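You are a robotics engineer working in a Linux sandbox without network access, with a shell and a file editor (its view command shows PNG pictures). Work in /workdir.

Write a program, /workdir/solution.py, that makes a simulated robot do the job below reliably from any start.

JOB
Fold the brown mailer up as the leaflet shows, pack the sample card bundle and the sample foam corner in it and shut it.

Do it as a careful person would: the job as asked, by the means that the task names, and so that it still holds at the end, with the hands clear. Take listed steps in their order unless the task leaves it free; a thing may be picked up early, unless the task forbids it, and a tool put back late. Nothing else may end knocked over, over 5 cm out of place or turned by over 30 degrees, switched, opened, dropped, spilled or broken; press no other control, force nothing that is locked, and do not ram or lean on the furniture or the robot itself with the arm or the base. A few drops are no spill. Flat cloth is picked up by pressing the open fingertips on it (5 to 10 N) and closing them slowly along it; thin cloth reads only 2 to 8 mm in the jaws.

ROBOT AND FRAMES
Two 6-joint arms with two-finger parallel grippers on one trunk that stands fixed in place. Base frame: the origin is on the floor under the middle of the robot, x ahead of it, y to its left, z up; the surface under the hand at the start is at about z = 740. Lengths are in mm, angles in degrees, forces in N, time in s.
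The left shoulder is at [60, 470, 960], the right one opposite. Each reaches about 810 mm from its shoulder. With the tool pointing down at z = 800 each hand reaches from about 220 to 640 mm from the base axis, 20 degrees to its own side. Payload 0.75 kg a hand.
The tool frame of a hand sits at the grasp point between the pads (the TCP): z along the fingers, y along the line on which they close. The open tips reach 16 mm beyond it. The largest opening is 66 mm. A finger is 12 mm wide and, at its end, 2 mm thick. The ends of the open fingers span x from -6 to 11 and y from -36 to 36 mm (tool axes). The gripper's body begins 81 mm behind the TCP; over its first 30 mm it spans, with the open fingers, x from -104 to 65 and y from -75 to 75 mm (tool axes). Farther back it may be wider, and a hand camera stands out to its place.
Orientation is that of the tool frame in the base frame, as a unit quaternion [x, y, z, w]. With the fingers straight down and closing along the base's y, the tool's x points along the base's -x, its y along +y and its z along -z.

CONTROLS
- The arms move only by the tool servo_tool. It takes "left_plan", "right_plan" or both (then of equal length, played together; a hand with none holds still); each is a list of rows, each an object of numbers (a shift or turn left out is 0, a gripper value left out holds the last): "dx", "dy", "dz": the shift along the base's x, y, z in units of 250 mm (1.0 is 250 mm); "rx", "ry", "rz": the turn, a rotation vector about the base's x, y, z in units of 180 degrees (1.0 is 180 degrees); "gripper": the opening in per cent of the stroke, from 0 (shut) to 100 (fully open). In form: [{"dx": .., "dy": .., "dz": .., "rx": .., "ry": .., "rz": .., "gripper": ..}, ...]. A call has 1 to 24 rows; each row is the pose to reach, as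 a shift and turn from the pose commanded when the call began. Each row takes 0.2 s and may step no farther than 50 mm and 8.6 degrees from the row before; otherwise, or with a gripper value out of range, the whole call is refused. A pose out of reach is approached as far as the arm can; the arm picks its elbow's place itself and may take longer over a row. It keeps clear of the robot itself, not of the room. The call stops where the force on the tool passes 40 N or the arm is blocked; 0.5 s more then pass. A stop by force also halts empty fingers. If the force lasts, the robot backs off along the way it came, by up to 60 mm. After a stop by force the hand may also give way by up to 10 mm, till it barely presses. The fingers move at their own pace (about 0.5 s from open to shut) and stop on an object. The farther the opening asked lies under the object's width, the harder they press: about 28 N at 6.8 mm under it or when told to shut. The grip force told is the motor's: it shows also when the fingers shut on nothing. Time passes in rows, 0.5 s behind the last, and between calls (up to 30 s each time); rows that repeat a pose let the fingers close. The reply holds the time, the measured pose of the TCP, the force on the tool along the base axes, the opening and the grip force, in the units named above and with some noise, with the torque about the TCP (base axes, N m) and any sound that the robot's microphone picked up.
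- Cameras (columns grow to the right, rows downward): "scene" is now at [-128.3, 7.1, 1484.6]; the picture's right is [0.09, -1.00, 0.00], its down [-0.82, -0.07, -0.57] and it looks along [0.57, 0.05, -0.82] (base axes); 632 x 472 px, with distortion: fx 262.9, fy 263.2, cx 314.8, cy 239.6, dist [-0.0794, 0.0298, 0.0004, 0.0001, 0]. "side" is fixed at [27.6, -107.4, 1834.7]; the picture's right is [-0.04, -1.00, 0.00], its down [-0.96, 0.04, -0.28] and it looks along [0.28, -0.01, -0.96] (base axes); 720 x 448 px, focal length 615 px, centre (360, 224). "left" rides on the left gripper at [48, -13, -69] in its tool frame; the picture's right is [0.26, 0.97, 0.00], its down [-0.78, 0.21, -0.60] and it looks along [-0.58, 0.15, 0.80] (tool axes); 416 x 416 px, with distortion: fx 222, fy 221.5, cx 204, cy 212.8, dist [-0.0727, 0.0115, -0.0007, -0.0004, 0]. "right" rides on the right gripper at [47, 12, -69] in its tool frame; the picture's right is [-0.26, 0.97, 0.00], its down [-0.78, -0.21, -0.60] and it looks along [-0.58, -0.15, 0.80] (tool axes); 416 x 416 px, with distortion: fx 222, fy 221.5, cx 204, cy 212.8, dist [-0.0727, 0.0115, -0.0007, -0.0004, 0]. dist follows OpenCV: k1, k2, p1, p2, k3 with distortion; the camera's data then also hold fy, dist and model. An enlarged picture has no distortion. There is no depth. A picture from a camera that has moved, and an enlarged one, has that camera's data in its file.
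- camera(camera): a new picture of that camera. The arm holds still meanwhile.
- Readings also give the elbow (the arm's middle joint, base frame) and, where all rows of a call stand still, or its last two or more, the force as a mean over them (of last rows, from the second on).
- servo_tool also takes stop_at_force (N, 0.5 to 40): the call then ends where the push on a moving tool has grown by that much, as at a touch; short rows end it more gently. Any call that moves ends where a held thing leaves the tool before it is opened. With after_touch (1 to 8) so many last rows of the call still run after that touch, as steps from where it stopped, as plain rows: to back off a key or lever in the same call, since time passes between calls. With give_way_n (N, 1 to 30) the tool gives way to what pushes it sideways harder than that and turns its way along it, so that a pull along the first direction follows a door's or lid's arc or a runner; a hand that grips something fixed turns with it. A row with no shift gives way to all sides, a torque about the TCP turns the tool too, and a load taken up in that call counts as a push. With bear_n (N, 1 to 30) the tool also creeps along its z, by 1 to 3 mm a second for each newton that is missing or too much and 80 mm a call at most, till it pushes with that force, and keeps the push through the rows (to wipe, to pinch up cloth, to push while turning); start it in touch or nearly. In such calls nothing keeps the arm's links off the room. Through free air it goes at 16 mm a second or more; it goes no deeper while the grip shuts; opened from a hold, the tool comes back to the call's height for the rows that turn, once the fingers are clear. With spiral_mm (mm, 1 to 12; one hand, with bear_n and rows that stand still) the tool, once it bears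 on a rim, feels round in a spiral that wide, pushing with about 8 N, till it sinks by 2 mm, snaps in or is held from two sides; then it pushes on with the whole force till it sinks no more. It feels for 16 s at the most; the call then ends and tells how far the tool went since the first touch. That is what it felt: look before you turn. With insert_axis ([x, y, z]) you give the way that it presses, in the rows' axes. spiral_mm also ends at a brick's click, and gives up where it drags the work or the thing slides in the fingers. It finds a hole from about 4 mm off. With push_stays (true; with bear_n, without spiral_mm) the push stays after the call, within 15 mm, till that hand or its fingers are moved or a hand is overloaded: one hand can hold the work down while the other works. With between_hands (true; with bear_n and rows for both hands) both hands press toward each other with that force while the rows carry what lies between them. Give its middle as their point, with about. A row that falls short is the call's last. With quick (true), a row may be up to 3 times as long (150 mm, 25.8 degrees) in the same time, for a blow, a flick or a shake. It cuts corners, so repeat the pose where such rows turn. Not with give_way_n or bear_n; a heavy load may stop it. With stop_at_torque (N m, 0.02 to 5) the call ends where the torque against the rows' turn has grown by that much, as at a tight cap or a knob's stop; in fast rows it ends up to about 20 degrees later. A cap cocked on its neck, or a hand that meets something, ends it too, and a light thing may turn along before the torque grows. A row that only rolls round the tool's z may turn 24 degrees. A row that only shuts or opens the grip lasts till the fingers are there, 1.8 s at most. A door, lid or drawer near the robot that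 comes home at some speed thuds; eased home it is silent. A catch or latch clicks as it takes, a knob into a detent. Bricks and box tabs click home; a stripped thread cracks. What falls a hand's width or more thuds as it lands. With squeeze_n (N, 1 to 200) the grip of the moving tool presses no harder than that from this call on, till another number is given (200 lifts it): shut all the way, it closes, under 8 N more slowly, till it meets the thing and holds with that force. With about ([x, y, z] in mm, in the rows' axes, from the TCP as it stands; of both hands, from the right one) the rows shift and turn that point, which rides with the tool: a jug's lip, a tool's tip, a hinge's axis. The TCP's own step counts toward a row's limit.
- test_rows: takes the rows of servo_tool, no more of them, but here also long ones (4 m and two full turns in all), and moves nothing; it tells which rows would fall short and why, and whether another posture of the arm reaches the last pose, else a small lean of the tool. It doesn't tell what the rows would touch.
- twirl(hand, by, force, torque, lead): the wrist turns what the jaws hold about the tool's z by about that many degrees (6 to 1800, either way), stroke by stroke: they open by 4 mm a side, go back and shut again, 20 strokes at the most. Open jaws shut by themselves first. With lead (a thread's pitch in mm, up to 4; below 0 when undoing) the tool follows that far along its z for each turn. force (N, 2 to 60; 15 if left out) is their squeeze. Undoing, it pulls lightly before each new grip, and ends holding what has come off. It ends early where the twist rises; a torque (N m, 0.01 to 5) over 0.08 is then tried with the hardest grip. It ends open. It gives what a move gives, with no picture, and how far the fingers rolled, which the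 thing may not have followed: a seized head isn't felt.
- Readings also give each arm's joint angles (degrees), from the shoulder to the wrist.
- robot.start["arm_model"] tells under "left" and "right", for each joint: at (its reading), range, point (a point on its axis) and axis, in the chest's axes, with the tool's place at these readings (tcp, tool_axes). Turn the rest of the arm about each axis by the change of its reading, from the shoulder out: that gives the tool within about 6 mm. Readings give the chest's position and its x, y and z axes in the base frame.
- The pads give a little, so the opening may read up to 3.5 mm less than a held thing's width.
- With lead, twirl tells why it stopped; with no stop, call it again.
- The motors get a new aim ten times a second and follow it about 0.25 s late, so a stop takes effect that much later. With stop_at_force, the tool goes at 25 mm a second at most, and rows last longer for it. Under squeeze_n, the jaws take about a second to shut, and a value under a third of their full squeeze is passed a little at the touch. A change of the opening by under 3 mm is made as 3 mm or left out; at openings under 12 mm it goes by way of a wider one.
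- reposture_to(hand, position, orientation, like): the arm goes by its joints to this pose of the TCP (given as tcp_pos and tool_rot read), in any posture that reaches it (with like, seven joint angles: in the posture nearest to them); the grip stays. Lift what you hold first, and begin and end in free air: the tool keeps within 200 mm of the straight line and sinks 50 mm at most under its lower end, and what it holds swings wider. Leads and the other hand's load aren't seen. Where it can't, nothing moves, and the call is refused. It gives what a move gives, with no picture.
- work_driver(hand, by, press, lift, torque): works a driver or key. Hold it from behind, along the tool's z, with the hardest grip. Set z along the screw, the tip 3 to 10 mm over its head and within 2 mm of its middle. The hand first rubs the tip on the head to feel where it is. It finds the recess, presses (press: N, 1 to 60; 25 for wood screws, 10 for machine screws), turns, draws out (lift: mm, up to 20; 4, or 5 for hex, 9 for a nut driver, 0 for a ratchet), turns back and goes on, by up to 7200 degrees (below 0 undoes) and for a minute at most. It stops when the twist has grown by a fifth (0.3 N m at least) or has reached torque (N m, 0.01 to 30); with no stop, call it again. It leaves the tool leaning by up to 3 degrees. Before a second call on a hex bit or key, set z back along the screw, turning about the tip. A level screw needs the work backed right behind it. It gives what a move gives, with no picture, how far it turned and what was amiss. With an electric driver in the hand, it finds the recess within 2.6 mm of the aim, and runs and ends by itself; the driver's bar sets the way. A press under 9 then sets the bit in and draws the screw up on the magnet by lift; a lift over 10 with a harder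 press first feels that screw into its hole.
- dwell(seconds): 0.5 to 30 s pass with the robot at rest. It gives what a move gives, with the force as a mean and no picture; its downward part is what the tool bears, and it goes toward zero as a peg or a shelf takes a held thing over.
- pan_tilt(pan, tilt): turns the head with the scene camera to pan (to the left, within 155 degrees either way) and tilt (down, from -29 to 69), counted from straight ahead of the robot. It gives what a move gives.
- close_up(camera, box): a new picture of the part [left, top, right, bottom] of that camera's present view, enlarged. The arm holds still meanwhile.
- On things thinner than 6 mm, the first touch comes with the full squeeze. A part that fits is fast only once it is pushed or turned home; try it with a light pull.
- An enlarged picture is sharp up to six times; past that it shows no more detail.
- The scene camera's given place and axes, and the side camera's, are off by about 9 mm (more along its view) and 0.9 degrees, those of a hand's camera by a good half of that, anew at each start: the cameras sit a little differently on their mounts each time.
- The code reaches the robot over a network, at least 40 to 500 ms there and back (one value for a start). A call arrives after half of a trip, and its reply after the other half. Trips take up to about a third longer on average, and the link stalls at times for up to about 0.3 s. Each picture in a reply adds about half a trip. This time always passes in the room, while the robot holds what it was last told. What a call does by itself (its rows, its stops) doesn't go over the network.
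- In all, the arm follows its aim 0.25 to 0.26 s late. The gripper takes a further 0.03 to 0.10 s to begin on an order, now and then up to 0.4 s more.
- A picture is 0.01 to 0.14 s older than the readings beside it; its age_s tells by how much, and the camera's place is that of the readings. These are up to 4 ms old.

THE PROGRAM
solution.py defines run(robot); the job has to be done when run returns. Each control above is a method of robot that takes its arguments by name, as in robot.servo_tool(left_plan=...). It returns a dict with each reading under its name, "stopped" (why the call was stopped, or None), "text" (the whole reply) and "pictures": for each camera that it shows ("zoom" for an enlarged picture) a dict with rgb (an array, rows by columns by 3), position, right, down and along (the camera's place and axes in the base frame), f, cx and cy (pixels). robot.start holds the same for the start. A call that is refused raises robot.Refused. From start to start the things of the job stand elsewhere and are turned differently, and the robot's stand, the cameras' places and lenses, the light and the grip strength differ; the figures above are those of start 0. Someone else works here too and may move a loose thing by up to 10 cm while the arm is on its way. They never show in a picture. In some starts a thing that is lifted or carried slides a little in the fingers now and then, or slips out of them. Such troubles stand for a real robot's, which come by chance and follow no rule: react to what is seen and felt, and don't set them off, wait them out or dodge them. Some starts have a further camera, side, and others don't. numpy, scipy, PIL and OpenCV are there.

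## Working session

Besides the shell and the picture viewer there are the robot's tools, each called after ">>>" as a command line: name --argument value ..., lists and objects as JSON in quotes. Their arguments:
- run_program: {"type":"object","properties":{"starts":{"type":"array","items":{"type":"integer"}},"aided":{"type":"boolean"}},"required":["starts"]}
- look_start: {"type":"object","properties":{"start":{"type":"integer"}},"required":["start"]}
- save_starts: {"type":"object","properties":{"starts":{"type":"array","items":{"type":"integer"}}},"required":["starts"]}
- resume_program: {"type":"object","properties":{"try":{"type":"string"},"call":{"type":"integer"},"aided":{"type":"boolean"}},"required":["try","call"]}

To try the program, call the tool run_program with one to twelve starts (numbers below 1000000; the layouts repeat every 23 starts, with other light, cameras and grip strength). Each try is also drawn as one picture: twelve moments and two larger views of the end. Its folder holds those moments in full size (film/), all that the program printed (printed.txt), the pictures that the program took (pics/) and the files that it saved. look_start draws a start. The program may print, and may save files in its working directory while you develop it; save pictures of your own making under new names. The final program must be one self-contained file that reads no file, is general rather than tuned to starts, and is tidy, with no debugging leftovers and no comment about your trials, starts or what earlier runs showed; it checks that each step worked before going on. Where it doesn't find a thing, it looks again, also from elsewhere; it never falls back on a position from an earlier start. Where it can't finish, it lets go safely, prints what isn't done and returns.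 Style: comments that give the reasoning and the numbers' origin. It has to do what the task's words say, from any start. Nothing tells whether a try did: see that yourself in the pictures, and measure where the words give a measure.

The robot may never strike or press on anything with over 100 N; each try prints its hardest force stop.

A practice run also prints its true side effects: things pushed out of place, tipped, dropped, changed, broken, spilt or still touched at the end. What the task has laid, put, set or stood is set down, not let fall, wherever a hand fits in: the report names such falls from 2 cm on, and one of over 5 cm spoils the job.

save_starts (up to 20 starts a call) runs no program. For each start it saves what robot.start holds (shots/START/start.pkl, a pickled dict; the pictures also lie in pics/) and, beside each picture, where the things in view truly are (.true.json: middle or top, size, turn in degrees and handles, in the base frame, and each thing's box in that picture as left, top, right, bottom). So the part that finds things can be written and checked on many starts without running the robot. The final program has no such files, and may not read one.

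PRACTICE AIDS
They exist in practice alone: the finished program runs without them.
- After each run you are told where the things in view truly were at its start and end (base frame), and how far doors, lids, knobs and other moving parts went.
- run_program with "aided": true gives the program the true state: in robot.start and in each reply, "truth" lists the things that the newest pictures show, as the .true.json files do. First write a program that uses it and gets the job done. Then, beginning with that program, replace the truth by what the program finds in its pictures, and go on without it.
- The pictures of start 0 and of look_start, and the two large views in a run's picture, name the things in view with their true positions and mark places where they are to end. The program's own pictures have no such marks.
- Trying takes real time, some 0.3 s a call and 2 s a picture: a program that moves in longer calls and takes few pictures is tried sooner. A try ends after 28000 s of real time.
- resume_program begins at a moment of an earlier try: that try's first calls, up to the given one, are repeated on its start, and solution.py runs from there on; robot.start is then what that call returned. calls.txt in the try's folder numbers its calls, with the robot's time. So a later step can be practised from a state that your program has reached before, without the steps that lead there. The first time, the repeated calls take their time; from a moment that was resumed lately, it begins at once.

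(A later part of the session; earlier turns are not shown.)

```bash
cd /workdir; cat src/a_geom.py src/b_model.py src/d_arm.py
```

```text
import itertools
import re

import cv2
import numpy as np
from scipy.optimize import least_squares
from scipy.spatial.transform import Rotation

HANDS = ('left', 'right')
SIDE = {'left': -1, 'right': 1}      # sign of the mailer's X on that hand's side
OTHER = {'left': 'right', 'right': 'left'}
# All work is done in the base frame lowered onto the table top.
TABLE = np.array([0.0, 0.0, 740.0])


class Failed(Exception):
    """A step could not be done; the text says which."""


def unit(v):
    v = np.asarray(v, float)
    return v / np.linalg.norm(v)


def spin(vector):
    """Rotation matrix of a rotation vector in radians."""
    return cv2.Rodrigues(np.asarray(vector, float))[0]


def rot(axis, degrees):
    return spin(unit(axis) * np.radians(degrees))


def turn_between(R0, R1):
    return Rotation.from_matrix(R1 @ R0.T).as_rotvec()


def yawed(degrees):
    return rot([0, 0, 1], degrees)


def aim(fingers, camera):
    """Tool orientation with the fingers along one direction and the camera side (+x) toward another."""
    z = unit(fingers)
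    y = unit(np.cross(z, camera))
    return np.c_[np.cross(y, z), y, z]


def wrap(degrees, period=360):
    return (degrees + period / 2) % period - period / 2


# ---------------------------------------------------------------- the mailer
# Mailer frame: origin under the middle of the base, X along it to the right, Y toward the lid.
BOARD = 3.0
HALF_X, HALF_Y = 93.2, 56.6          # creases of the side walls and of the front and back wall


def make_panels():
    """The flat blank's panels: parent, crease and outline in mm; 'cut' lists the free edges."""
    panels = {}

    def add(name, parent, crease, outward, outline, cut):
        panels[name] = dict(parent=parent, crease=np.array([*crease, BOARD / 2]),
                            axis=np.cross([*outward, 0], [0, 0, 1.0]), outline=np.array(outline, float), cut=cut)

    def arc(x, y, r, first, last, n):
        return [(x + r * np.cos(a), y + r * np.sin(a)) for a in np.radians(np.linspace(first, last, n))]

    add('base', None, (0, 0), (1, 0), [(-93.2, -56.6), (93.2, -56.6), (93.2, 56.6), (-93.2, 56.6)], [])
    add('front', 'base', (0, -56.6), (0, -1),
        [(-90, -56.6), (-90, -119)] + arc(0, -119, 11, 180, 0, 5) + [(90, -119), (90, -56.6)], range(1, 7))
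    add('back', 'base', (0, 56.6), (0, 1), [(90, 56.6), (90, 119.5), (-90, 119.5), (-90, 56.6)], [])
    add('lid', 'back', (0, 119.5), (0, 1), [(82, 119.5), (82, 229), (-82, 229), (-82, 119.5)], [])
    add('flap', 'lid', (0, 229), (0, 1),
        [(78, 229)] + arc(58, 267, 20, 0, 90, 4) + arc(-58, 267, 20, 90, 180, 4) + [(-78, 229)], range(9))
    for hand, s in SIDE.items():
        def add_side(name, parent, x, outline, cut):
            add(f'{hand} {name}', parent, (s * x, 0), (s, 0), [(s * a, b) for a, b in outline], cut)

        add_side('outer', 'base', 93.2, [(93.2, -58), (156.3, -58), (156.3, 58), (93.2, 58)], [0, 2])
        add_side('top', f'{hand} outer', 156.3, [(156.3, -54), (163.1, -54), (163.1, 54), (156.3, 54)], [])
        add_side('inner', f'{hand} top', 163.1,
                 [(163.1, -54)] + [(225.4, y) for y in (-51, -42, -18, 18, 42, 51)] + [(163.1, 54)], [0, 1, 3, 5, 6])
        for t, wall in ((-1, 'front'), (1, 'back')):
            add_side(f'{wall} ear', wall, 90,
                     [(90, t * 59.5), (143, t * 59.5), (143, t * 101), (118, t * 115), (90, t * 117)], range(4))
        add_side('wing', 'lid', 82,
                 [(82, 121.5), (100, 126), (116, 136), (129, 151), (137, 168), (137, 203), (82, 223)], range(6))
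    return panels


PANELS = make_panels()


class Mailer:
    """Where the mailer lies and how far each crease is folded (degrees, inward)."""

    def __init__(self, x, y, yaw, folds=None):
        self.x, self.y, self.yaw = x, y, yaw
        self.folds = {name: 0.0 for name in PANELS if name != 'base'} | (folds or {})

    def but(self, folds=None):
        return Mailer(self.x, self.y, self.yaw, self.folds | (folds or {}))

    def toward(self, goal, part):
        return Mailer(self.x + part * (goal.x - self.x), self.y + part * (goal.y - self.y),
                      self.yaw + part * wrap(goal.yaw - self.yaw), self.folds)

    def off(self, other):
        """The larger of the shift and of what the turn makes at the side walls, in mm."""
        return max(np.hypot(other.x - self.x, other.y - self.y), 120 * np.radians(abs(wrap(other.yaw - self.yaw))))

    @property
    def axes(self):
        return yawed(self.yaw)

    def world(self, point):
        return np.asarray(point, float) @ self.axes.T + [self.x, self.y, 0]

    def local(self, point):
        return (np.asarray(point, float) - [self.x, self.y, 0]) @ self.axes

    def placed(self):
        """For each panel the rotation and shift that carry it from the flat blank into the room."""
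        out = {'base': (self.axes, np.array([self.x, self.y, 0.0]))}
        for name, fold in self.folds.items():
            panel = PANELS[name]
            R, t = out[panel['parent']]
            Q = spin(panel['axis'] * np.radians(fold))
            out[name] = (R @ Q, t + R @ (panel['crease'] - Q @ panel['crease']))
        return out

    def on(self, name, x, y):
        """Mailer-frame place of the point of a panel that lies at x, y in the flat blank."""
        R, t = self.placed()[name]
        return self.local(R @ [x, y, BOARD / 2] + t)


# ---------------------------------------------------------------- the arms
JOINTS = [0, 1, 3, 4, 5, 6]          # the third of the seven readings is a fixed joint
OPEN = 66.0
TIP = np.array([2.5, 0.0, 16.0])     # middle between the finger ends, in the tool frame
# The soft joints: degrees of give for each N m, and the usual size of three causes of lag with how much they vary:
# a constant, a sag for each N m of gravity, and friction (which at the shoulder grows with the load).
GIVE = np.radians([0.75, 0.26, 0.27, 0.7, 0.55, 0.7])
USUAL_LAG = np.radians([[0, 0, 0.25], [0.35, 0.09, 0.6], [0, 0.19, 0.55], [0, 0.4, 0.23], [0, 0.3, 0.25], [0, 0, 0.38]])
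LAG_SPREAD = np.radians([0.3, 0.05, 0.12])
LAG_NOISE = np.radians(0.25)


class Way:
    """A pose of the TCP to pass through, the opening (None keeps it) and the force to exert there."""

    def __init__(self, p, R, opening=None, push=(0, 0, 0)):
        self.p, self.R, self.opening, self.push = np.asarray(p, float), R, opening, np.asarray(push, float)


class Arm:
    """One arm's kinematics, the errors of its readings, and how its soft joints lag behind their command."""

    def __init__(self, hand, start):
        model, chest = start['arm_model'][hand], np.array(start['chest position']) - TABLE
        self.hand = hand
        self.rest = np.radians(np.array(model['at'])[JOINTS])
        self.limits = np.radians(np.array(model['range'])[JOINTS])
        self.points = np.array(model['point'])[JOINTS] + chest
        self.axes = np.array([unit(a) for a in np.array(model['axis'])[JOINTS]])
        self.tcp = np.array(model['tcp']) + chest
        self.tool = Rotation.from_matrix(np.array(model['tool_axes']).T).as_matrix()
        self.errors = np.zeros(18)       # joint zeros; shift and turn of the arm's foot; the same of its camera
        self.lag_terms, self.lag_doubt = USUAL_LAG.copy(), np.array([np.diag(LAG_SPREAD ** 2)] * 6)
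        self.read(start)
        self.wanted, self.command, self.heading = self.q, self.q, np.zeros(6)
        self.opening, self.push, self.synced = OPEN, np.zeros(3), False
        self.trim = np.zeros(3)          # a local correction of the aim

    def read(self, reply):
        self.q = np.radians(np.array(reply[self.hand + '_joint angles'])[JOINTS])
        self.force = np.array(reply[self.hand + '_force'])
        self.width = reply[self.hand + '_gripper_width']

    def chain(self, q):
        """TCP, tool axes, joint places and joint axes as the robot itself reckons them."""
        R, t, points, axes = np.eye(3), np.zeros(3), [], []
        for point, axis, angle in zip(self.points, self.axes, q - self.rest):
            points.append(R @ point + t)
            axes.append(R @ axis)
            Q = spin(axis * angle)
            R, t = R @ Q, t + R @ (point - Q @ point)
        return R @ self.tcp + t, R @ self.tool, np.array(points), np.array(axes)

    def pose(self, q=None, errors=None):
        """The true TCP and tool axes at these joint readings."""
        errors = self.errors if errors is None else errors
        p, R = self.chain((self.q if q is None else q) + errors[:6])[:2]
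        Q = spin(errors[9:12])
        return self.points[1] + errors[6:9] + Q @ (p - self.points[1]), Q @ R

    def solve(self, p, R, q, limited=True):
        """Joint readings near q for a true pose, or None where it is out of reach."""
        for _ in range(40):
            p1, R1 = self.pose(q)
            miss = np.r_[p - p1, 200 * turn_between(R1, R)]      # 200 mm: from the wrist to the TCP
            if np.abs(miss).max() < 0.05:
                return q if not limited or ((q > self.limits[:, 0]) & (q < self.limits[:, 1])).all() else None
            tcp, _, points, axes = self.chain(q + self.errors[:6])
            J = np.r_[np.cross(axes, tcp - points).T, 200 * axes.T]
            step = np.linalg.solve(J.T @ J + 4 * np.eye(6), J.T @ miss)
            q = q + step * min(1, 0.4 / np.abs(step).max())
        return None

    def posture(self, p, R, bend=1):
        """The posture for a pose: elbow up, and the wrist bent downward (1) or upward (-1)."""
        away = p - self.points[0]
        waist = np.arctan2(away[1], away[0]) * np.sign(self.axes[0, 2])
        q = self.solve(p, R, np.r_[waist, np.radians([10, 100, 0, 70, 0])], limited=False)
        if q is None:
            return None
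        if wrap(q[4], 2 * np.pi) * bend < 0:
            q = q * [1, 1, 1, 1, -1, 1] + [0, 0, 0, np.pi, 0, np.pi]
        return self.solve(p, R, wrap(q, 2 * np.pi))

    def load(self, q):
        """Gravity's torque on the joints, from rough link masses (kg); only its change with posture matters."""
        p, R, points, axes = self.chain(q)
        masses = ((0.8, 1, 0.3 * points[1] + 0.7 * points[2]), (0.55, 2, 0.4 * points[2] + 0.6 * points[3]),
                  (0.4, 3, 0.4 * points[3] + 0.6 * points[4]), (0.85, 5, p - 110 * R[:, 2]))
        torque = np.zeros(6)
        for mass, last, centre in masses:
            torque[:last + 1] += mass * (axes * np.cross(centre - points, [0, 0, -0.00981])).sum(1)[:last + 1]
        return torque

    def lag_causes(self, q, heading):
        load = self.load(q)
        return np.c_[np.ones(6), load, -heading * np.array([1, 0.08 + 0.142 * abs(load[1]), 1, 1, 1, 1])]

    def lag(self, q, heading):
        """Reading minus command in free air, for joints that last moved in the given senses."""
        return (self.lag_terms * self.lag_causes(q, heading)).sum(1)

    def learn(self, joints):
        """Refines the lag terms of these joints with the lag now read (a Kalman update)."""
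        causes, surprise = self.lag_causes(self.q, self.heading), self.q - self.command - self.lag(self.q, self.heading)
        for k in np.flatnonzero(joints):
            gain = self.lag_doubt[k] @ causes[k] / (causes[k] @ self.lag_doubt[k] @ causes[k] + LAG_NOISE ** 2)
            self.lag_terms[k] += gain * np.clip(surprise[k], -3 * LAG_NOISE, 3 * LAG_NOISE)
            self.lag_doubt[k] -= np.outer(gain, causes[k] @ self.lag_doubt[k])

    def lead(self, q, push):
        """How far the joints must be commanded beyond q for the fingertips to exert a force."""
        p, R, points, axes = self.chain(q)
        return GIVE * (np.cross(axes, p + R @ TIP - points) @ push) / 1000


def between(pose0, pose1, step, turn, least=1):
    """Evenly spaced poses after pose0 up to pose1, at most step mm and turn degrees apart."""
    (p0, R0), (p1, R1) = pose0, pose1
    v = turn_between(R0, R1)
    n = int(max(1, least, np.ceil(np.linalg.norm(p1 - p0) / step), np.ceil(np.degrees(np.linalg.norm(v)) / turn)))
    return [(p0 + (p1 - p0) * i / n, spin(v * i / n) @ R0) for i in range(1, n + 1)]


class Arms:
    """Moves both arms along true poses; each joint is commanded ahead by its sag and friction."""

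    def __init__(self, robot):
        self.robot = robot
        self.arm = {hand: Arm(hand, robot.start) for hand in HANDS}
        self.reply = robot.start

    clicks = 0

    def take(self, reply):
        self.reply = reply
        self.clicks += str(reply.get('heard', '')).count('click')
        for arm in self.arm.values():
            arm.read(reply)
        return reply

    def reposture(self, hand, p, R, bend=1):
        """Goes to a pose by the robot's own joint move; after this the command is known in absolute terms."""
        arm = self.arm[hand]
        q = arm.posture(p, R, bend)
        if q is None:
            raise Failed(f'the {hand} arm does not reach {np.round(p + TABLE)}')
        command = q - arm.lag(q, 0)
        p, R = arm.chain(command)[:2]
        self.take(self.robot.reposture_to(hand=hand, position=(p + TABLE).tolist(), orientation=Rotation.from_matrix(R).as_quat().tolist(),
                                          like=np.insert(np.degrees(command), 2, 0).tolist()))
        arm.command, arm.wanted, arm.push, arm.trim, arm.synced = command, q, np.zeros(3), np.zeros(3), True

    def rows(self, commands):
        """Rows for the first commands, as many as one call takes, and how many commands are done after each."""
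        plans, done = {hand: [] for hand in commands}, []
        begin = last = {hand: self.arm[hand].chain(self.arm[hand].command)[:2] for hand in commands}
        for i in range(max(map(len, commands.values()))):
            now = {hand: path[min(i, len(path) - 1)] for hand, path in commands.items()}
            poses = {hand: self.arm[hand].chain(q)[:2] for hand, (q, _) in now.items()}
            steps = {hand: between(last[hand], poses[hand], 49, 8.5) for hand in commands}
            count = max(map(len, steps.values()))
            if len(done) + count > 24:
                break
            for hand, (p0, R0) in begin.items():
                for p, R in steps[hand] + steps[hand][-1:] * (count - len(steps[hand])):
                    values = np.r_[(p - p0) / 250, turn_between(R0, R) / np.pi]
                    plans[hand].append(dict(zip(('dx', 'dy', 'dz', 'rx', 'ry', 'rz'), values.tolist())))
                    if now[hand][1] is not None:
                        plans[hand][-1]['gripper'] = float(100 * now[hand][1] / OPEN)
            done += [i] * (count - 1) + [i + 1]
            last = poses
        return {hand + '_plan': plan for hand, plan in plans.items()}, done

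    def play(self, commands, carrying=False, **options):
        """Sends lists of (joint command, opening); returns False if the robot was stopped on the way."""
        moving = list(commands)
        while True:
            plans, done = self.rows(commands)
            stopped = self.take(self.robot.servo_tool(**plans, **options))['stopped']
            row = re.search(r'row (\d+)', stopped or '')
            count = max(1, done[min(int(row[1]), len(done)) - 1] if row else done[-1])
            for hand, path in commands.items():
                arm = self.arm[hand]
                arm.command = path[:count][-1][0]
                arm.opening = next((g for _, g in path[:count][::-1] if g is not None), arm.opening)
            if not stopped and count >= max(map(len, commands.values())):
                return True
            commands = {hand: path[count:] or path[-1:] for hand, path in commands.items()}
            if not stopped:
                continue
            # A stop resets the commands of both arms, so a hand that holds still has to take up its push again.
            still = {hand: [(arm.command, None)] * 2 for hand, arm in self.arm.items() if hand not in moving}
            for arm in self.arm.values():
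                arm.command, arm.synced = arm.q - arm.lag(arm.q, 0), False
            commands |= still
            # A panel that slides along the fingers is also reported as a lost load; that is no reason to stop.
            if carrying or 'left the tool' not in stopped:
                for hand in moving:
                    self.arm[hand].wanted, self.arm[hand].push = self.arm[hand].q, np.zeros(3)
                if still:
                    self.play(still)
                return False

    def move(self, ways, step=40, turn=7, free=True, steady=False, **options):
        """Moves hands through lists of Ways, in rows of step mm and turn degrees; free says that nothing is touched."""
        commands, ends = {}, {}
        for hand, way in ways.items():
            arm, commands[hand] = self.arm[hand], []
            q, heading, push, run = arm.wanted, arm.heading, arm.push, np.zeros(6)
            last, goal = arm.pose(q), q + arm.lead(q, push)
            for point in way:
                p, next_push = point.p + arm.trim, point.push
                # A push grows by 4 N a row at most, so that the lagging arm lands softly.
                poses = between(last, (p, point.R), step, turn, np.ceil(np.abs(next_push - push).max() / 4))
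                for pose, force in zip(poses, np.linspace(push, next_push, len(poses) + 1)[1:]):
                    q = arm.solve(*pose, q)
                    if q is None:
                        raise Failed(f'the {hand} arm does not reach {np.round(pose[0] + TABLE)}')
                    change = q + arm.lead(q, force) - goal
                    goal = goal + change
                    heading = heading if steady else np.clip(heading + change / np.radians(0.08), -1, 1)
                    run = np.where(run * change >= 0, run, 0) + change
                    commands[hand].append((goal - arm.lag(q, heading), point.opening))
                last, push = (p, point.R), next_push
            ends[hand] = q, heading, push, run
        if not self.play(commands, **options):
            return False
        for hand, (q, heading, push, run) in ends.items():
            arm = self.arm[hand]
            arm.wanted, arm.heading, arm.push = q, heading, push
            if free and arm.synced and not push.any():
                # Only a joint that has run clear of its sticking range tells anything about its lag.
                arm.learn(np.abs(run) > np.radians(0.7))
        return True
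```

```bash
cd /workdir; cat src/g_hands.py src/j_job.py
```

```text
# ---------------------------------------------------------------- simple moves
UP = np.array([0.0, 0.0, 1.0])


def finger(R, toward, opening):
    """The end of the finger that lies toward a direction, in the tool frame."""
    return TIP + [0, np.sign(R[:, 1] @ toward) * opening / 2, 0]


class Hands(Cell):
    """Moves that the steps of the job are made of; places are in the mailer's frame."""

    def way(self, point, R, opening=None, tip=TIP, push=(0, 0, 0)):
        R = self.mailer.axes @ R
        return Way(self.mailer.world(point) - R @ tip, R, opening, self.mailer.axes @ push)

    def where(self, hand, tip=TIP):
        p, R = self.arm[hand].pose()
        return self.mailer.local(p + R @ tip)

    def comfort(self, hand, ways, mailers=None):
        """The worst margin along some poses: to the room and the mailer in mm, and to the joints' limits and singular bends."""
        arm, worst = self.arm[hand], 30
        edges = [edge_points(m, self.overview.position)[0][::3] for m in mailers or [self.mailer]]
        q = arm.posture(ways[0].p, ways[0].R)
        for way, near in zip(ways, itertools.cycle(edges)):
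            q = None if q is None else arm.solve(way.p, way.R, q)
            if q is None:
                return -np.inf
            angles = np.degrees(q)
            worst = min(worst, self.room.clearance(way) - 8, off_hand(way, near) - 14,
                        abs(angles[4]) - 8, angles[2] - 35, 152 - angles[2], 170 - np.abs(angles[[3, 5]]).max())
        return worst

    def go(self, hand, *ways, **options):
        return self.move({hand: ways}, **options)

    def touch(self, hand, *ways, step=6, turn=4, **options):
        """A slow move in contact."""
        return self.move({hand: ways}, step=step, turn=turn, free=False, **options)

    def wait(self, seconds):
        self.take(self.robot.dwell(seconds=seconds))

    def swing(self, **goals):
        """Takes hands through free air by their joints, never lower than the lower end of the way."""
        ways = {}
        for hand, goal in goals.items():
            arm = self.arm[hand]
            arm.trim = np.zeros(3)
            q = arm.posture(goal.p, goal.R)
            if q is None:
                raise Failed(f'the {hand} arm does not reach {np.round(goal.p + TABLE)}')
            count = 1 + int(np.abs(q - arm.wanted).max() / np.radians(4.5))
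            poses = [arm.pose(between_q) for between_q in np.linspace(arm.wanted, q, count + 1)]
            floor = min(poses[0][0][2], goal.p[2])
            ways[hand] = [Way([*p[:2], max(p[2], floor)], R, goal.opening) for p, R in poses[1:]]
        return self.move(ways, step=48, turn=8.4)

    def shift(self, hand, by, opening=None, **options):
        """Ends any push and moves straight from where the hand is."""
        arm = self.arm[hand]
        p, R = arm.pose()
        arm.wanted, arm.trim = arm.q, np.zeros(3)
        return self.go(hand, Way(p + self.mailer.axes @ by, R, opening), **options)

    def rest(self, *hands):
        self.swing(**{hand: Way(REST[hand], DOWN) for hand in hands})
        for hand in hands:
            if not self.arm[hand].synced:
                self.reposture(hand, REST[hand], DOWN)

    def settle(self, hand, way, within=0.8):
        """Goes to a pose in free air and trims the aim until the fingertips stand over it."""
        arm = self.arm[hand]
        for attempt in range(4):
            self.go(hand, way, free=attempt == 0)
            p, R = arm.pose()
            miss = (way.p + way.R @ TIP - p - R @ TIP) * [1, 1, 0]
            if np.abs(miss).max() < within:
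                break
            arm.trim = arm.trim + miss

    def follow(self, hand, *ways, step=9, give=20):
        """A slow move against a light load: what the soft arm lags behind is added to its aim, up to give mm."""
        arm = self.arm[hand]
        for way in ways:
            for _ in range(3):
                self.touch(hand, way, step=step, turn=6)
                p, R = arm.pose()
                miss = way.p + way.R @ TIP - p - R @ TIP
                arm.trim = arm.trim + 0.7 * miss
                arm.trim *= give / max(give, np.linalg.norm(arm.trim))
                if np.linalg.norm(miss) < 3.5:
                    break

    def press(self, hand, way):
        """Comes down on a surface and bears on it."""
        return self.touch(hand, *[Way(way.p, way.R, way.opening)] * 2, way, step=4)

    def hold(self, hand, point, R, force=20):
        """Pins the mailer to the table with the shut fingertips."""
        point, back = np.array([*point, 6.0][:3]), -R[:, 2]
        self.swing(**{hand: self.way(point + 50 * back + 75 * UP, R, 0)})
        self.go(hand, self.way(point + 12 * UP, R))
        self.press(hand, self.way(point, R, push=-force * UP))

    def let_go(self, hand):
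        self.shift(hand, 12 * UP, step=6, free=False)
        back = -self.mailer.axes.T @ self.arm[hand].pose()[1][:, 2]
        self.shift(hand, 50 * back + 65 * UP)


# ---------------------------------------------------------------- the job
class Job(Packer):
    def work_place(self, x, y, yaw, footholds):
        """The place nearest to x, y at which the fingertips find the table under the given spots of the mailer."""
        def cost(place):
            short = 6 - depth_in(self.room.table, place.world([(*spot, 0) for spot in footholds])).min()
            return 20 * max(short, 0) + 2 * abs(place.x - x) + abs(place.y - y)

        return min((Mailer(x + dx, y + dy, yaw) for dx in range(0, 31, 10) for dy in range(-100, 1, 10)), key=cost)

    @staticmethod
    def swept(stations):
        """Points of the flat blank's outline as it is slid through some places."""
        corners = np.vstack([panel['outline'] for panel in PANELS.values()])
        corners = np.c_[corners, np.zeros(len(corners))]
        return np.vstack([a.toward(b, part).world(corners) for a, b in zip(stations, stations[1:]) for part in np.linspace(0.15, 1, 7)])

    def route(self, goal):
        """Places to slide the blank through so that its lid passes the leaflet."""
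        start = self.mailer
        routes = [[goal]] + [[Mailer(start.x, y, yaw), goal] for y in (goal.y, goal.y + 45) for yaw in (start.yaw, goal.yaw)]
        return max(routes, key=lambda route: min(self.room.off_leaflet(self.swept([start] + route)), 10) - 2 * len(route))

    def clear(self):
        for hand in HANDS:
            if self.arm[hand].push.any():
                self.let_go(hand)
        self.rest(*HANDS)

    def crease(self, name, least, expected, place, act, tries=3):
        """Works a crease, with the mailer in its place, until it is seen to stay folded by at least so much."""
        while self.mailer.folds[name] < least:
            if tries == 0:
                raise Failed(f'the {name} panel does not stay folded')
            tries -= 1
            self.place(place)
            act()
            self.clear()
            self.look(expected, [name])

    def make_space(self):
        self.for_back = self.work_place(355, 90, -75, [(-30, -120), (-108, 120)])
        self.for_front = self.work_place(395, 10, -90, [(-232, -26), (232, -26), (-125, -95), (125, -95)])
        self.for_box = self.work_place(345, self.for_front.y, -90, [(-235, 0), (235, 0)])
        self.for_ears = Mailer(self.for_box.x - 7, self.for_box.y, -94)
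        route = self.route(self.for_back)
        lying = self.swept([self.mailer] + route)
        later = self.swept([self.for_back, self.for_front, self.for_box])
        for name in PACKING:
            self.put_aside(name, np.vstack([lying, later[later[:, 0] < 540]]))
        self.look()
        for place in self.route(self.for_back)[:-1]:
            self.place(place, 25)

    def raise_back_wall(self):
        def hold():
            self.hold('right', (76, -44), aim([-0.8, -0.05, -1], [0, -1, 0]))

        # The front wall's first lift needs the room that the lid will take.
        self.crease('front', 11, {'front': 20}, self.for_back,
                    lambda: self.first_lift('left', self.grip_at((-30, -HALF_Y), (0, -1), [-1, 0, 0]), 55))
        self.crease('back', 9, {'back': 17}, self.for_back, lambda: (hold(), self.lift_back()), 5)
        self.crease('back', 44, {'back': 58}, self.for_back, lambda: (hold(), self.fold_back()))

    def raise_front_wall(self):
        def act():
            self.hold('right', (72, 20), aim([-0.75, 0.05, -1], [1, 0, 0]), 22)
            if self.mailer.folds['front'] < 40:
                self.raise_front('left')
            self.overfold_front('left')

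        # So do the first lifts of the inner walls need the room that the ears will take.
        for hand, s in SIDE.items():
            self.crease(f'{hand} inner', 13, {f'{hand} inner': 24}, self.for_front,
                        lambda: self.first_lift(hand, self.grip_at((s * 163.1, -26), (s, 0), [0, -1, 0]), 56.5))
        self.crease('front', 72, {'front': 84, 'left front ear': -30, 'right front ear': -30}, self.for_front, act)

    def fold_ears(self):
        beside_left = ((-75, 30), aim([0.75, 0, -1], [-0.87, -0.5, 0]))
        for hand, wall, place, fold, holder in (
                ('left', 'front', self.for_front, self.fold_front_ear, ((66, 5), aim([-0.7, 0, -1], [1, 0, 0]))),
                ('right', 'front', self.for_front, self.fold_front_ear, beside_left),
                ('right', 'back', self.for_ears, self.fold_back_ear, beside_left),
                ('left', 'back', self.for_ears, self.fold_back_ear, ((20, 0), aim([-0.2, 0, -1], [-1, 0, 0])))):
            ear = f'{hand} {wall} ear'
            self.crease(ear, 68, {ear: 86}, place, lambda: (self.hold(OTHER[hand], *holder, 22), fold(hand)))

    def nudge_front(self):
        """Stands the front wall upright, so that its ear lies inside the side wall's reach."""
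        R = aim([-0.2, 0.3, -1], [0, -1, 0])
        self.swing(right=self.way([55, -90, 120], R, 0))
        self.go('right', self.way([55, -88, 48], R))
        self.touch('right', self.way([55, -60, 48], R, push=(0, 3, 0)))
        self.touch('right', self.way([55, -88, 48], R))
        self.go('right', self.way([70, -90, 130], R))

    def build_side(self, hand):
        outer, top, inner = (f'{hand} {part}' for part in ('outer', 'top', 'inner'))
        for _ in range(3):
            self.place(self.for_front)
            if hand == 'right':
                if self.mailer.folds[outer] < 20:
                    self.hold('left', (-12, 0), aim([0.22, 0, -1], [1, -0.2, 0]), 22)
                    self.raise_side(hand)
                    self.clear()
                    self.look({outer: 36}, [outer, 'back'])
                self.clamp_ear('left')
                self.nudge_front()
                self.roll_side(hand)
                self.shift('left', 0 * UP, 30)
                self.shift('left', [0, -25, 110])
            else:
                self.hold('right', (46, 2), aim([-0.22, 0.28, -1], [0, 1, 0]), 24)
                if self.mailer.folds[outer] < 20:
                    self.raise_side(hand)
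                self.roll_side(hand)
                self.shift('right', [4, 0, 14], step=6, free=False)
                self.shift('right', [25, -15, 75])
                self.shift('right', [60, -40, 20])
            self.seat_side(hand)
            self.shift(hand, 0 * UP, OPEN)
            self.shift(hand, [0, -20, 90])
            self.rest(*HANDS)
            upright = dict.fromkeys((outer, top, inner, 'front', 'back', f'{hand} front ear', f'{hand} back ear'), 90)
            self.look(upright, [outer])
            if self.mailer.folds[outer] > 78:
                self.hold_wall(hand, -10, 24)
                self.clear()
                return self.look(upright)
            self.look({top: 32, inner: 74}, [outer])
        raise Failed(f'the {hand} wall is not locked')

    def pack_both(self):
        self.place(self.for_box)
        self.make_room(self.pack('card bundle'))
        self.lift_off('left')
        self.pack('foam corner')
        self.lift_off('right')
        self.look()

    def crease_lid(self):
        def right_wing():
            self.hold_wall('left', -20, 20)
            self.pinch_wing('right')
            self.release_wing('right')

        def left_wing_and_flap():
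            self.hold_wall('right', -20, 20)
            self.pinch_wing('left')
            self.touch('left', Way(*self.arm['left'].pose(), 0, -7 * UP))
            self.let_go('right')
            self.fold_flap('right')
            self.rest('right')
            self.release_wing('left')

        self.crease('right wing', 80, {'right wing': 93}, self.for_box, right_wing)
        self.crease('flap', 48, {'left wing': 95, 'flap': 64}, self.for_box, left_wing_and_flap)

    def shut(self):
        self.crease('lid', 80, {'lid': 90, 'flap': 90}, self.for_box, lambda: (self.hold_edge('left', -10, 18), self.shut_lid('right')))

    def stages(self):
        return [('cal', self.prepare), ('space', self.make_space), ('back', self.raise_back_wall), ('front', self.raise_front_wall),
                ('ears', self.fold_ears), ('right', lambda: self.build_side('right')), ('left', lambda: self.build_side('left')),
                ('packed', self.pack_both), ('wings', self.crease_lid), ('shut', self.shut)]
```

```bash
cd /workdir; cat src/h_fold.py
```

```text
# ---------------------------------------------------------------- folding
LEVEL = -1.8


def flank(hand):
    """The hand leaning so far outward that the finger's flank, not its end, bears on a double wall."""
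    return aim([-1.3 * SIDE[hand], 0.1, -1], [0, -1, 0])


class Folder(Hands):
    def handles(self, goal):
        """For each hand a spot and an orientation to slide the mailer by: easy here and at the goal, and far apart."""
        folds, ends, options = self.mailer.folds, (self.mailer, goal), {}
        for hand, s in SIDE.items():
            leaning = [aim([0.1, 0.45 * s, -1], camera) for camera in ([0, -s, 0], [-1, 0, 0])]
            choices = [((s * x, y, 5), R) for x, y, creases in (
                (30, 15, []), (70, 15, []), (125, -15, [f'{hand} outer']), (125, 35, [f'{hand} outer']),
                (195, 0, [f'{hand} outer', f'{hand} inner']), (115, 85, ['back']), (60, 88, ['back']), (55, 170, ['back']))
                if all(abs(folds[name]) < 8 for name in creases) for R in leaning]
            if folds[f'{hand} inner'] + folds[f'{hand} top'] > 160:
                choices = [((s * 75, -24, 65), self.mailer.axes @ flank(hand))]
            options[hand] = [(self.comfort(hand, [self.handle_way(m, *choice) for m in ends], ends), choice) for choice in choices]

        def merit(pair):
            (left_margin, left), (right_margin, right) = pair
            apart = min((m.world(left[0]) - m.world(right[0]))[1] for m in ends)
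            return min(left_margin, right_margin, (apart - 120) / 2, 12) + 0.05 * min(apart, 260)

        return [choice for _, choice in max(itertools.product(*options.values()), key=merit)]

    def handle_way(self, mailer, spot, R, lift=0, push=(0, 0, 0)):
        """A hand on a double wall turns with the mailer; a fingertip on a flat panel need not."""
        if spot[2] > 5:
            R = yawed(mailer.yaw - self.mailer.yaw) @ R
        return Way(mailer.world(spot) + lift * UP - R @ TIP, R, 0, push)

    def drag(self, goal):
        """Slides the mailer toward a place with both hands, turning it by 40 degrees at most."""
        start = self.mailer
        goal = start.toward(goal, min(1, 40 / max(abs(wrap(goal.yaw - start.yaw)), 1)))
        handles = dict(zip(HANDS, self.handles(goal)))
        self.say('drag', *[h[0] for h in handles.values()])

        def at(hand, mailer, lift=0, push=(0, 0, 0)):
            return self.handle_way(mailer, *handles[hand], lift, push)

        self.swing(**{hand: at(hand, start, 105) for hand in HANDS})
        self.move({hand: [at(hand, start, 11)] for hand in HANDS})
        for hand in HANDS:
            self.press(hand, at(hand, start, 0, -13 * UP))
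        along = {hand: at(hand, goal).p - at(hand, start).p for hand in HANDS}
        parts = np.linspace(0, 1, 2 + int(max(map(np.linalg.norm, along.values())) / 9))[1:]
        # The soft arms are led by the 3 N that the sliding takes.
        push = {hand: 3 * way / max(np.linalg.norm(way), 15) - 13 * UP for hand, way in along.items()}
        self.move({hand: [at(hand, start.toward(goal, part), 0, push[hand]) for part in parts] for hand in HANDS}, free=False)
        for hand in HANDS:
            self.shift(hand, 15 * UP, step=6, free=False)
        self.move({hand: [at(hand, goal, 105)] for hand in HANDS})
        self.rest(*HANDS)
        self.mailer = goal
        self.look()

    def place(self, goal, within=9):
        for _ in range(6):
            if self.mailer.off(goal) < within:
                return
            self.drag(goal)
        if self.mailer.off(goal) > 3 * within:
            raise Failed('the mailer could not be slid into place')

    def grip_at(self, crease, outward, camera):
        """Poses with one fingertip at a crease and the hand tilted away from the other finger."""
        crease, outward = np.array([*crease, 4.0]), np.array([*outward, 0.0])

        def grip(tilt, opening, width=None, inset=0, lift=0, force=0):
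            R = rot(np.cross(outward, UP), tilt) @ aim(-UP, camera)
            return self.way(crease - inset * outward + lift * UP, R, opening, finger(R, -outward, width or opening), -force * UP)

        return grip

    def land(self, hand, grip, inset, force, clear=1.2):
        """Stands the inner fingertip on its spot with the outer one just off the table; returns that tilt.

        The board is 3 mm thick, which is less than 3 degrees across the open hand, so the level is found by touch.
        """
        inward = self.mailer.axes.T @ (grip(0, OPEN, inset=1).p - grip(0, OPEN).p)
        spot = self.mailer.local(grip(0, OPEN, inset=inset).p + grip(0, OPEN).R @ TIP) + OPEN / 2 * inward

        def tips():
            R = self.arm[hand].pose()[1]
            return [self.where(hand, finger(R, self.mailer.axes @ inward * s, OPEN)) for s in (1, -1)]

        self.swing(**{hand: grip(-2, OPEN, inset=inset, lift=100)})
        self.settle(hand, grip(2, OPEN, inset=inset, lift=12))
        self.press(hand, grip(2, OPEN, inset=inset, force=force))
        board = tips()[0]
        self.say('inner', board - spot, tips()[1][2], self.reply[hand + '_wrist_torque'], self.arm[hand].force)
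        self.touch(hand, grip(-6, OPEN, inset=inset, force=force - 5))
        wanted = np.degrees((tips()[1][2] - board[2]) / OPEN) + clear
        self.say('outer', tips()[0] - spot, tips()[1][2], self.reply[hand + '_wrist_torque'], self.arm[hand].force, wanted)
        level, miss = wanted, (spot - board) @ inward
        for _ in range(3):
            self.arm[hand].trim = self.arm[hand].trim + self.mailer.axes @ inward * miss
            self.touch(hand, grip(level + 1, OPEN, inset=inset, lift=8))
            self.press(hand, grip(level, OPEN, inset=inset, force=force))
            inner, outer = tips()
            miss, tilt = (spot - inner) @ inward, np.degrees((outer[2] - inner[2]) / OPEN)
            self.say('landed', inner - spot, tilt, self.reply[hand + '_wrist_torque'], self.arm[hand].force)
            level += wanted - tilt
            if abs(miss) < 1.8:
                break
        return level

    def first_lift(self, hand, grip, width, force=14):
        level = self.land(hand, grip, 1, force)
        self.touch(hand, *[grip(level, w, (OPEN + w) / 2, inset=1, force=force) for w in (62, 59, width)], steady=True)
        self.note('bitten %.0f T%s' % (self.reply[hand + '_grip_force'], self.reply[hand + '_wrist_torque']))
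        held = self.arm[hand].width
        if self.touch(hand, grip(54, width, held, force=force), turn=4):
            self.note('tilted %.0f' % self.reply[hand + '_grip_force'])
            self.touch(hand, grip(27, width, held, force=force), turn=5)
        self.touch(hand, grip(27, OPEN, inset=1, force=10))
        self.touch(hand, grip(27, OPEN, inset=1, lift=5))
        self.go(hand, grip(27, OPEN, lift=110))

    def side_way(self, hand, u, z, lean, opening, outer=False, Y=-12, push=(0, 0, 0), lift=0):
        """A pose for a side wall: the inner (or outer) fingertip u mm out from the middle, the hand leaning outward."""
        s = SIDE[hand]
        R = aim([-s * np.tan(np.radians(lean)), 0.08, -1], [0, 1, 0])
        return self.way([s * u, Y, z], R, opening, finger(R, [s if outer else -s, 0, 0], opening), push)

    def raise_side(self, hand):
        def at(radius, angle, opening=OPEN):
            return self.side_way(hand, HALF_X + radius * np.cos(np.radians(angle)), radius * np.sin(np.radians(angle)), 44, opening, True, Y=0)

        self.swing(**{hand: at(175, 31, 40)})
        self.go(hand, at(145, 8, 40))
        self.touch(hand, at(138, 2, 40), at(79, 3, 40), step=9)
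        self.note('under')
        for part in ((at(70, 15, 40), at(58, 28, 46)), (at(52, 45, 60),), (at(52, 62), at(54, 76))):
            self.touch(hand, *part, step=6)
            self.note('raised')
        self.touch(hand, at(60, 50), at(110, 28), step=14)
        self.go(hand, at(175, 36), at(205, 46))

    def roll_side(self, hand):
        s = SIDE[hand]

        def at(u, z, lean, opening, force=0):
            R = aim([-s * np.tan(np.radians(lean)), 0.22, -1], [0, 1, 0])
            return self.way([s * u, 10, z], R, opening, finger(R, [-s, 0, 0], opening), -force * UP)

        self.swing(**{hand: at(200, 170, 1, OPEN)})
        self.go(hand, at(200, 76, 1, OPEN))
        for part in (((160, 85, 3, 66), (107, 92, 7, 66), (90, 88, 10, 66), (74, 81, 10, 66), (63, 72, 10, 66), (60, 60, 10, 66), (60, 58, 10, 44)),
                     ((61, 51, 8, 39), (66, 46, 5, 33), (74, 45, 2, 24), (80, 46, 0, 17), (86, 47, 0, 6, 2), (89, 47, 0, 0, 5), (89, 47, 0, 0, 5), (89, 47, 0, 0, 5))):
            self.touch(hand, *[at(*p) for p in part], step=5, turn=3)
            self.note('roll %d' % part[-1][0])

    def seat_side(self, hand):
        """While one hand squeezes the double wall, the other presses its ridge down until the tabs click."""
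        s, other = SIDE[hand], OTHER[hand]
        for _ in range(6):
            if self.arm[hand].width > 9:
                self.wait(1)
        middle = self.where(hand)
        lean, turn = np.radians([70, 35])
        fingers = [s * np.sin(lean) * np.cos(turn), np.sin(lean) * np.sin(turn), -np.cos(lean)]
        R = rot(fingers, 12 * s) @ aim(fingers, -UP)

        def at(back, lift, force=0):
            return self.way([middle[0] + 7 * s, middle[1] - 48, 75 + lift] - back * R[:, 2], R, 0, push=-force * UP)

        self.reposture(other, at(120, 30).p, at(120, 30).R, -1)
        self.go(other, at(50, 10), at(0, 9), step=20)
        self.note('over')
        clicks = self.clicks
        self.press(other, at(0, 0, 8))
        self.touch(other, at(0, -1, 26))
        p, grip = self.arm[hand].pose(self.arm[hand].wanted)
        self.touch(hand, *[Way(p, grip, 0, -7 * UP)] * 3, squeeze_n=9)
        self.foot(hand, 'eased')
        self.touch(hand, *[Way(p, grip, 20)] * 3, squeeze_n=200)
        for force in (26, 31):
            if self.clicks > clicks:
                break
            self.touch(other, at(0, -3, force))
            self.foot(hand, 'pressed %d' % force)
        self.shift(other, 7 * UP, step=6, free=False)
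        self.go(other, at(50, 6), at(120, 30))
        self.reposture(other, REST[other], DOWN)

    def lift_back(self):
        grip = self.grip_at((-108, 53), (0, 1), [-1, 0, 0])
        hand, force, width = 'left', 18, 51
        level = self.land(hand, grip, 0, force)
        self.touch(hand, *[grip(level, width, force=force)] * 2, steady=True)
        self.note('bitten %.0f T%s' % (self.reply[hand + '_grip_force'], self.reply[hand + '_wrist_torque']))
        self.touch(hand, grip(54, width, force=force), turn=6, step=10)
        self.note('tilted')
        self.touch(hand, grip(27, width, force=force), turn=5)
        self.touch(hand, grip(27, 62, inset=-3, force=12), grip(27, 62, inset=-3, lift=8))
        self.go(hand, grip(27, 62, inset=20, lift=110))

    def fold_back(self):
        def at(angle, radius, back, X=-56, force=0):
            a = np.radians(angle)
            return self.way([X, HALF_Y + radius * np.cos(a), 1.5 + radius * np.sin(a)], aim(-np.array(back), -UP), 0,
                            push=force * np.array([0, -np.sin(a), np.cos(a)]))

        low, flat, steep = (-0.75, 0.38, 0.55), (-0.85, 0.45, 0.28), (-0.65, 0.55, 0.52)
        self.swing(left=at(29, 220, low, -150))
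        self.go('left', at(8, 190, low, -115))
        self.touch('left', at(8.3, 177, low, -66), step=10)
        self.touch('left', at(20, 172, flat), at(35, 168, flat), at(52, 150, flat, force=1), at(62, 110, flat, force=1),
                   at(70, 68, flat, -50, 2), step=12)
        self.touch('left', at(85, 55, flat, -48, 3), at(100, 52, (-0.75, 0.5, 0.42), -46, 4), at(114, 50, steep, -45, 6), at(128, 50, steep, -45, 10))
        self.note('over')
        self.touch('left', at(110, 51, steep, -45), at(85, 55, steep), at(52, 60, steep), step=12)
        self.go('left', at(45, 150, steep, -200))

    def raise_front(self, hand):
        grip = self.grip_at((SIDE[hand] * 48, -HALF_Y), (0, -1), [SIDE[hand], 0, 0])
        self.swing(**{hand: grip(LEVEL, OPEN, inset=3, lift=110)})
        self.settle(hand, grip(LEVEL, OPEN, inset=3, lift=35))
        self.press(hand, grip(LEVEL, OPEN, inset=3, force=10))
        self.touch(hand, *[grip(LEVEL, w, inset=3, force=10) for w in (58, 50, 40, 30, 20, 12)])
        self.note('shut %.0f' % self.reply[hand + '_grip_force'])
        self.touch(hand, grip(15, 12, inset=3, force=10))
        self.touch(hand, grip(0, 60, inset=6, lift=8), step=10)
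        self.go(hand, grip(0, 60, inset=6, lift=100))

    def overfold_front(self, hand):
        s = SIDE[hand]
        R = aim([-0.1 * s, 0.28, -1], [s, 0, 0])

        def at(angle, radius=50, force=0):
            a = np.radians(angle)
            return self.way([35 * s, -HALF_Y - radius * np.cos(a), 1.5 + radius * np.sin(a)], R, 0, push=force * np.array([0, np.sin(a), np.cos(a)]))

        self.swing(**{hand: at(60, 140)})
        self.go(hand, at(38, 95), at(15, 78))
        self.touch(hand, at(20, 58), at(40, 42, 1), at(70, 42, 1), at(100, 47, 3), at(130, force=5), step=8)
        self.note('130')
        self.touch(hand, at(143, force=13), at(154, force=24), step=3)
        self.note('152')
        self.touch(hand, at(140), at(110), at(80), at(60), step=14)
        self.go(hand, at(70, 140))

    def fold_front_ear(self, hand):
        """Sweeps the ear round with the inner face of one finger, low down, until it lies against the wall."""
        s = SIDE[hand]

        def at(angle, radius=40, z=10, opening=34):
            a, roll = np.radians([angle, np.clip(angle, -30, 90)])
            ahead = np.array([-s * np.sin(roll), np.cos(roll), 0])
            lean = np.interp(angle, [45, 95, 150], [-0.14, 0, 0.42])
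            R = aim([0, -lean, -1], [s * np.cos(roll), np.sin(roll), 0])
            return self.way([s * (90 + radius * np.cos(a)), radius * np.sin(a) - HALF_Y, z], R, opening, finger(R, -ahead, opening))

        self.swing(**{hand: at(-62, 42, 110, 50)})
        self.go(hand, at(-62, 42, 14, 50), step=20)
        self.touch(hand, *[at(a) for a in (-30, 0, 30, 60)], step=7, turn=7)
        self.note('60')
        self.touch(hand, *[at(a) for a in (90, 115, 140)], step=7, turn=7)
        self.note('140')
        self.touch(hand, at(160, 42), at(182, 42))
        self.note('174')
        self.touch(hand, at(145), at(115), at(90), at(65), step=12, turn=8)
        self.go(hand, at(65, 40, 110))

    def fold_back_ear(self, hand):
        s = SIDE[hand]

        def at(angle, radius=42, up=18, lift=0):
            lean = np.interp(angle, [90, 160], [0, 1])
            R = aim([-s * (0.8 - 0.45 * lean), 0.12 * lean, -1], [s, 0, 0])
            return self.way(self.mailer.but({f'{hand} back ear': angle}).on(f'{hand} back ear', s * (90 + radius), HALF_Y + up) + lift * UP, R, 0)

        def point(X, Y, z):
            return self.way([s * X, Y, z], aim([-s * 0.8, 0, -1], [s, 0, 0]), 0)

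        self.swing(**{hand: point(230, 92, 110)})
        self.go(hand, point(175, 92, 14))
        self.touch(hand, point(134, 90, 10), step=10)
        self.touch(hand, *[at(a, 44, 12) for a in (0, 25, 50)])
        self.note('50')
        self.touch(hand, *[at(a) for a in (75, 100, 125)])
        self.note('125')
        self.touch(hand, at(150))
        self.note('150')
        self.touch(hand, at(115), at(90), at(60, 50), step=12, turn=8)
        self.go(hand, at(45, 75, lift=85))

    def clamp_ear(self, hand):
        """Grips a back ear and presses it down on the base: that stands the back wall upright and pins the mailer."""
        s, ear = SIDE[hand], f'{hand} back ear'
        now = self.mailer.folds['back']

        def at(wall, opening, lift=0, force=0):
            point = self.mailer.but({'back': wall, ear: 90}).on(ear, s * 123, HALF_Y + 22)
            R = aim([0, np.interp(wall, [55, 90], [0.05, 0.27]), -1], [0, 1, 0])
            return self.way(point + lift * UP, R, opening, push=-force * UP)

        self.swing(**{hand: at(now, 50, 90)})
        self.go(hand, at(now, 50), step=20)
        self.touch(hand, at(now, 0), at(now, 0), at(now, 0), steady=True)
        self.note('gripped')
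        self.touch(hand, *[at(wall, 0, force=force) for wall, force in zip(np.linspace(now, 92, 4)[1:], (3, 6, 14))])
        self.note('clamped')

    def hold_edge(self, hand, Y, force):
        """Bears on a double wall's outer edge with the flank lying flat, clear of the lid and its wings."""
        s = SIDE[hand]
        self.hold(hand, (s * 89, Y, 68), aim([-2.45 * s, 0, -1], [0, -1, 0]), force)

    def hold_wall(self, hand, Y, force):
        """Bears on a double wall with the finger's flank; its thin end would cut into the narrow top strip."""
        s = SIDE[hand]
        self.hold(hand, (s * 75, Y, 65), flank(hand), force)

    def wing_way(self, hand, angle, radius, opening, z=104, force=0):
        """The front fingertip on a circle round the wing's crease, which moves forward as the lid gives."""
        s, a = SIDE[hand], np.radians(angle)
        R = aim([-1.8 * s, 0, -1], [s, 0, 0])
        Y = HALF_Y - np.interp(angle, [0, 30, 60, 100], [0, 6, 6, 0]) - radius * np.sin(a)
        return self.way([s * (82 + radius * np.cos(a)), Y, z], R, opening, finger(R, [0, -1, 0], opening), -force * UP)

    def pinch_wing(self, hand):
        """One finger sweeps the wing round while the other stays behind the lid; then they pinch the two flat."""
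        def at(*place):
            return self.wing_way(hand, *place)

        self.swing(**{hand: at(-10, 130, 0, 200)})
        self.go(hand, at(-20, 75, 0, 130), at(-28, 42, 0))
        self.follow(hand, at(0, 38, 0), at(25, 38, 22), at(45, 38, 36), at(65, 38, 48), at(85, 38, 54), at(108, 38, 54), at(132, 38, 48))
        self.note('132')
        self.arm[hand].trim = self.arm[hand].trim / 2
        self.touch(hand, at(155, 37, 26), *[at(175, 37, 0)] * 3, step=9)
        self.shift(hand, 0 * UP, free=False)
        self.note('pinched')

    def release_wing(self, hand):
        def at(*place):
            return self.wing_way(hand, *place)

        self.arm[hand].trim = np.zeros(3)
        self.touch(hand, at(172, 37, 12), at(150, 40, 32), at(120, 48, 60), at(85, 56, 66), step=14)
        self.go(hand, at(30, 110, 66, 170))

    @staticmethod
    def lid_spot(hand, lid, flap, reach):
        """The place on the outside of the flap (reach > 0) or of the lid (reach < 0), counted from their crease."""
        a, b = np.radians([lid, lid + flap * (reach > 0)])
        return np.array([SIDE[hand] * 15, HALF_Y - 109.5 * np.sin(a) - reach * np.sin(b) + 1.5 * np.cos(b),
                         64.4 + 109.5 * np.cos(a) + reach * np.cos(b) + 1.5 * np.sin(b)])

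    def lid_way(self, hand, point, lean, opening, front=True, force=0):
        """The front (or back) fingertip at a point; high up the hand leans toward its shoulder to stay in reach."""
        s = SIDE[hand]
        R = aim([-s * np.interp(point[2], [90, 160], [0.2, 0.6]), np.tan(np.radians(lean)), -1], [s, 0, 0])
        return self.way(point, R, opening, finger(R, [0, -1 if front else 1, 0], opening), -force * UP)

    def fold_flap(self, hand):
        def at(flap, reach=42, lean=0):
            return self.lid_way(hand, self.lid_spot(hand, 3, flap, reach), lean, 0)

        self.swing(**{hand: at(0, 85)})
        self.go(hand, at(-20, 75), at(-28, 46), step=25)
        self.follow(hand, *[at(flap) for flap in (0, 25, 50, 75)])
        self.note('75')
        self.follow(hand, at(97, 40, 5), at(118, 40, 12))
        self.note('118')
        self.arm[hand].trim = np.zeros(3)
        self.touch(hand, at(90), at(60, 46), step=14)
        self.go(hand, at(45, 90))

    def shut_lid(self, hand):
        """The front finger bends the flap and leads the lid down; the back finger then cradles the lid against it."""
        def spot(*place):
            return self.lid_spot(hand, *place)

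        def at(*place):
            return self.lid_way(hand, *place)

        def cradle(lid, flap, reach, back):
            point = spot(lid, flap, reach)
            gap = spot(lid, flap, -back) - point
            return at(point, np.degrees(np.arctan2(gap[2], gap[1])), min(np.linalg.norm(gap), OPEN))

        lid, flap = self.mailer.folds['lid'], self.mailer.folds['flap']
        self.swing(**{hand: at(spot(lid, flap, 42) + 55 * UP, -5, 54)})
        self.go(hand, at(spot(lid, flap - 15, 48), -8, 54), step=25)
        self.follow(hand, at(spot(lid + 3, 85, 40), -10, 54), at(spot(lid + 2, 104, 40), -12, 49))
        self.note('0/104')
        self.follow(hand, cradle(lid + 4, 112, 39, 30), cradle(max(lid + 4, 22), 113, 38, 33))
        self.note('22/113')
        self.follow(hand, cradle(36, 115, 38, 40), cradle(50, 118, 38, 48))
        self.note('50/118')
        self.follow(hand, cradle(58, 118, 36, 48), cradle(67, 112, 28, 48))
        self.note('67/112')
        self.touch(hand, at(spot(72, 0, -42), 0, OPEN, False, 2), at(spot(80, 0, -40), -5, OPEN, False, 4))
        self.note('80')
        self.touch(hand, at(spot(90, 0, -38), -5, OPEN, False, 12))
        self.note('90')
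        self.touch(hand, at(spot(90, 0, -38) + 25 * UP, -5, OPEN, False))
        self.go(hand, at(spot(90, 0, -38) + 110 * UP, -5, OPEN, False))
```

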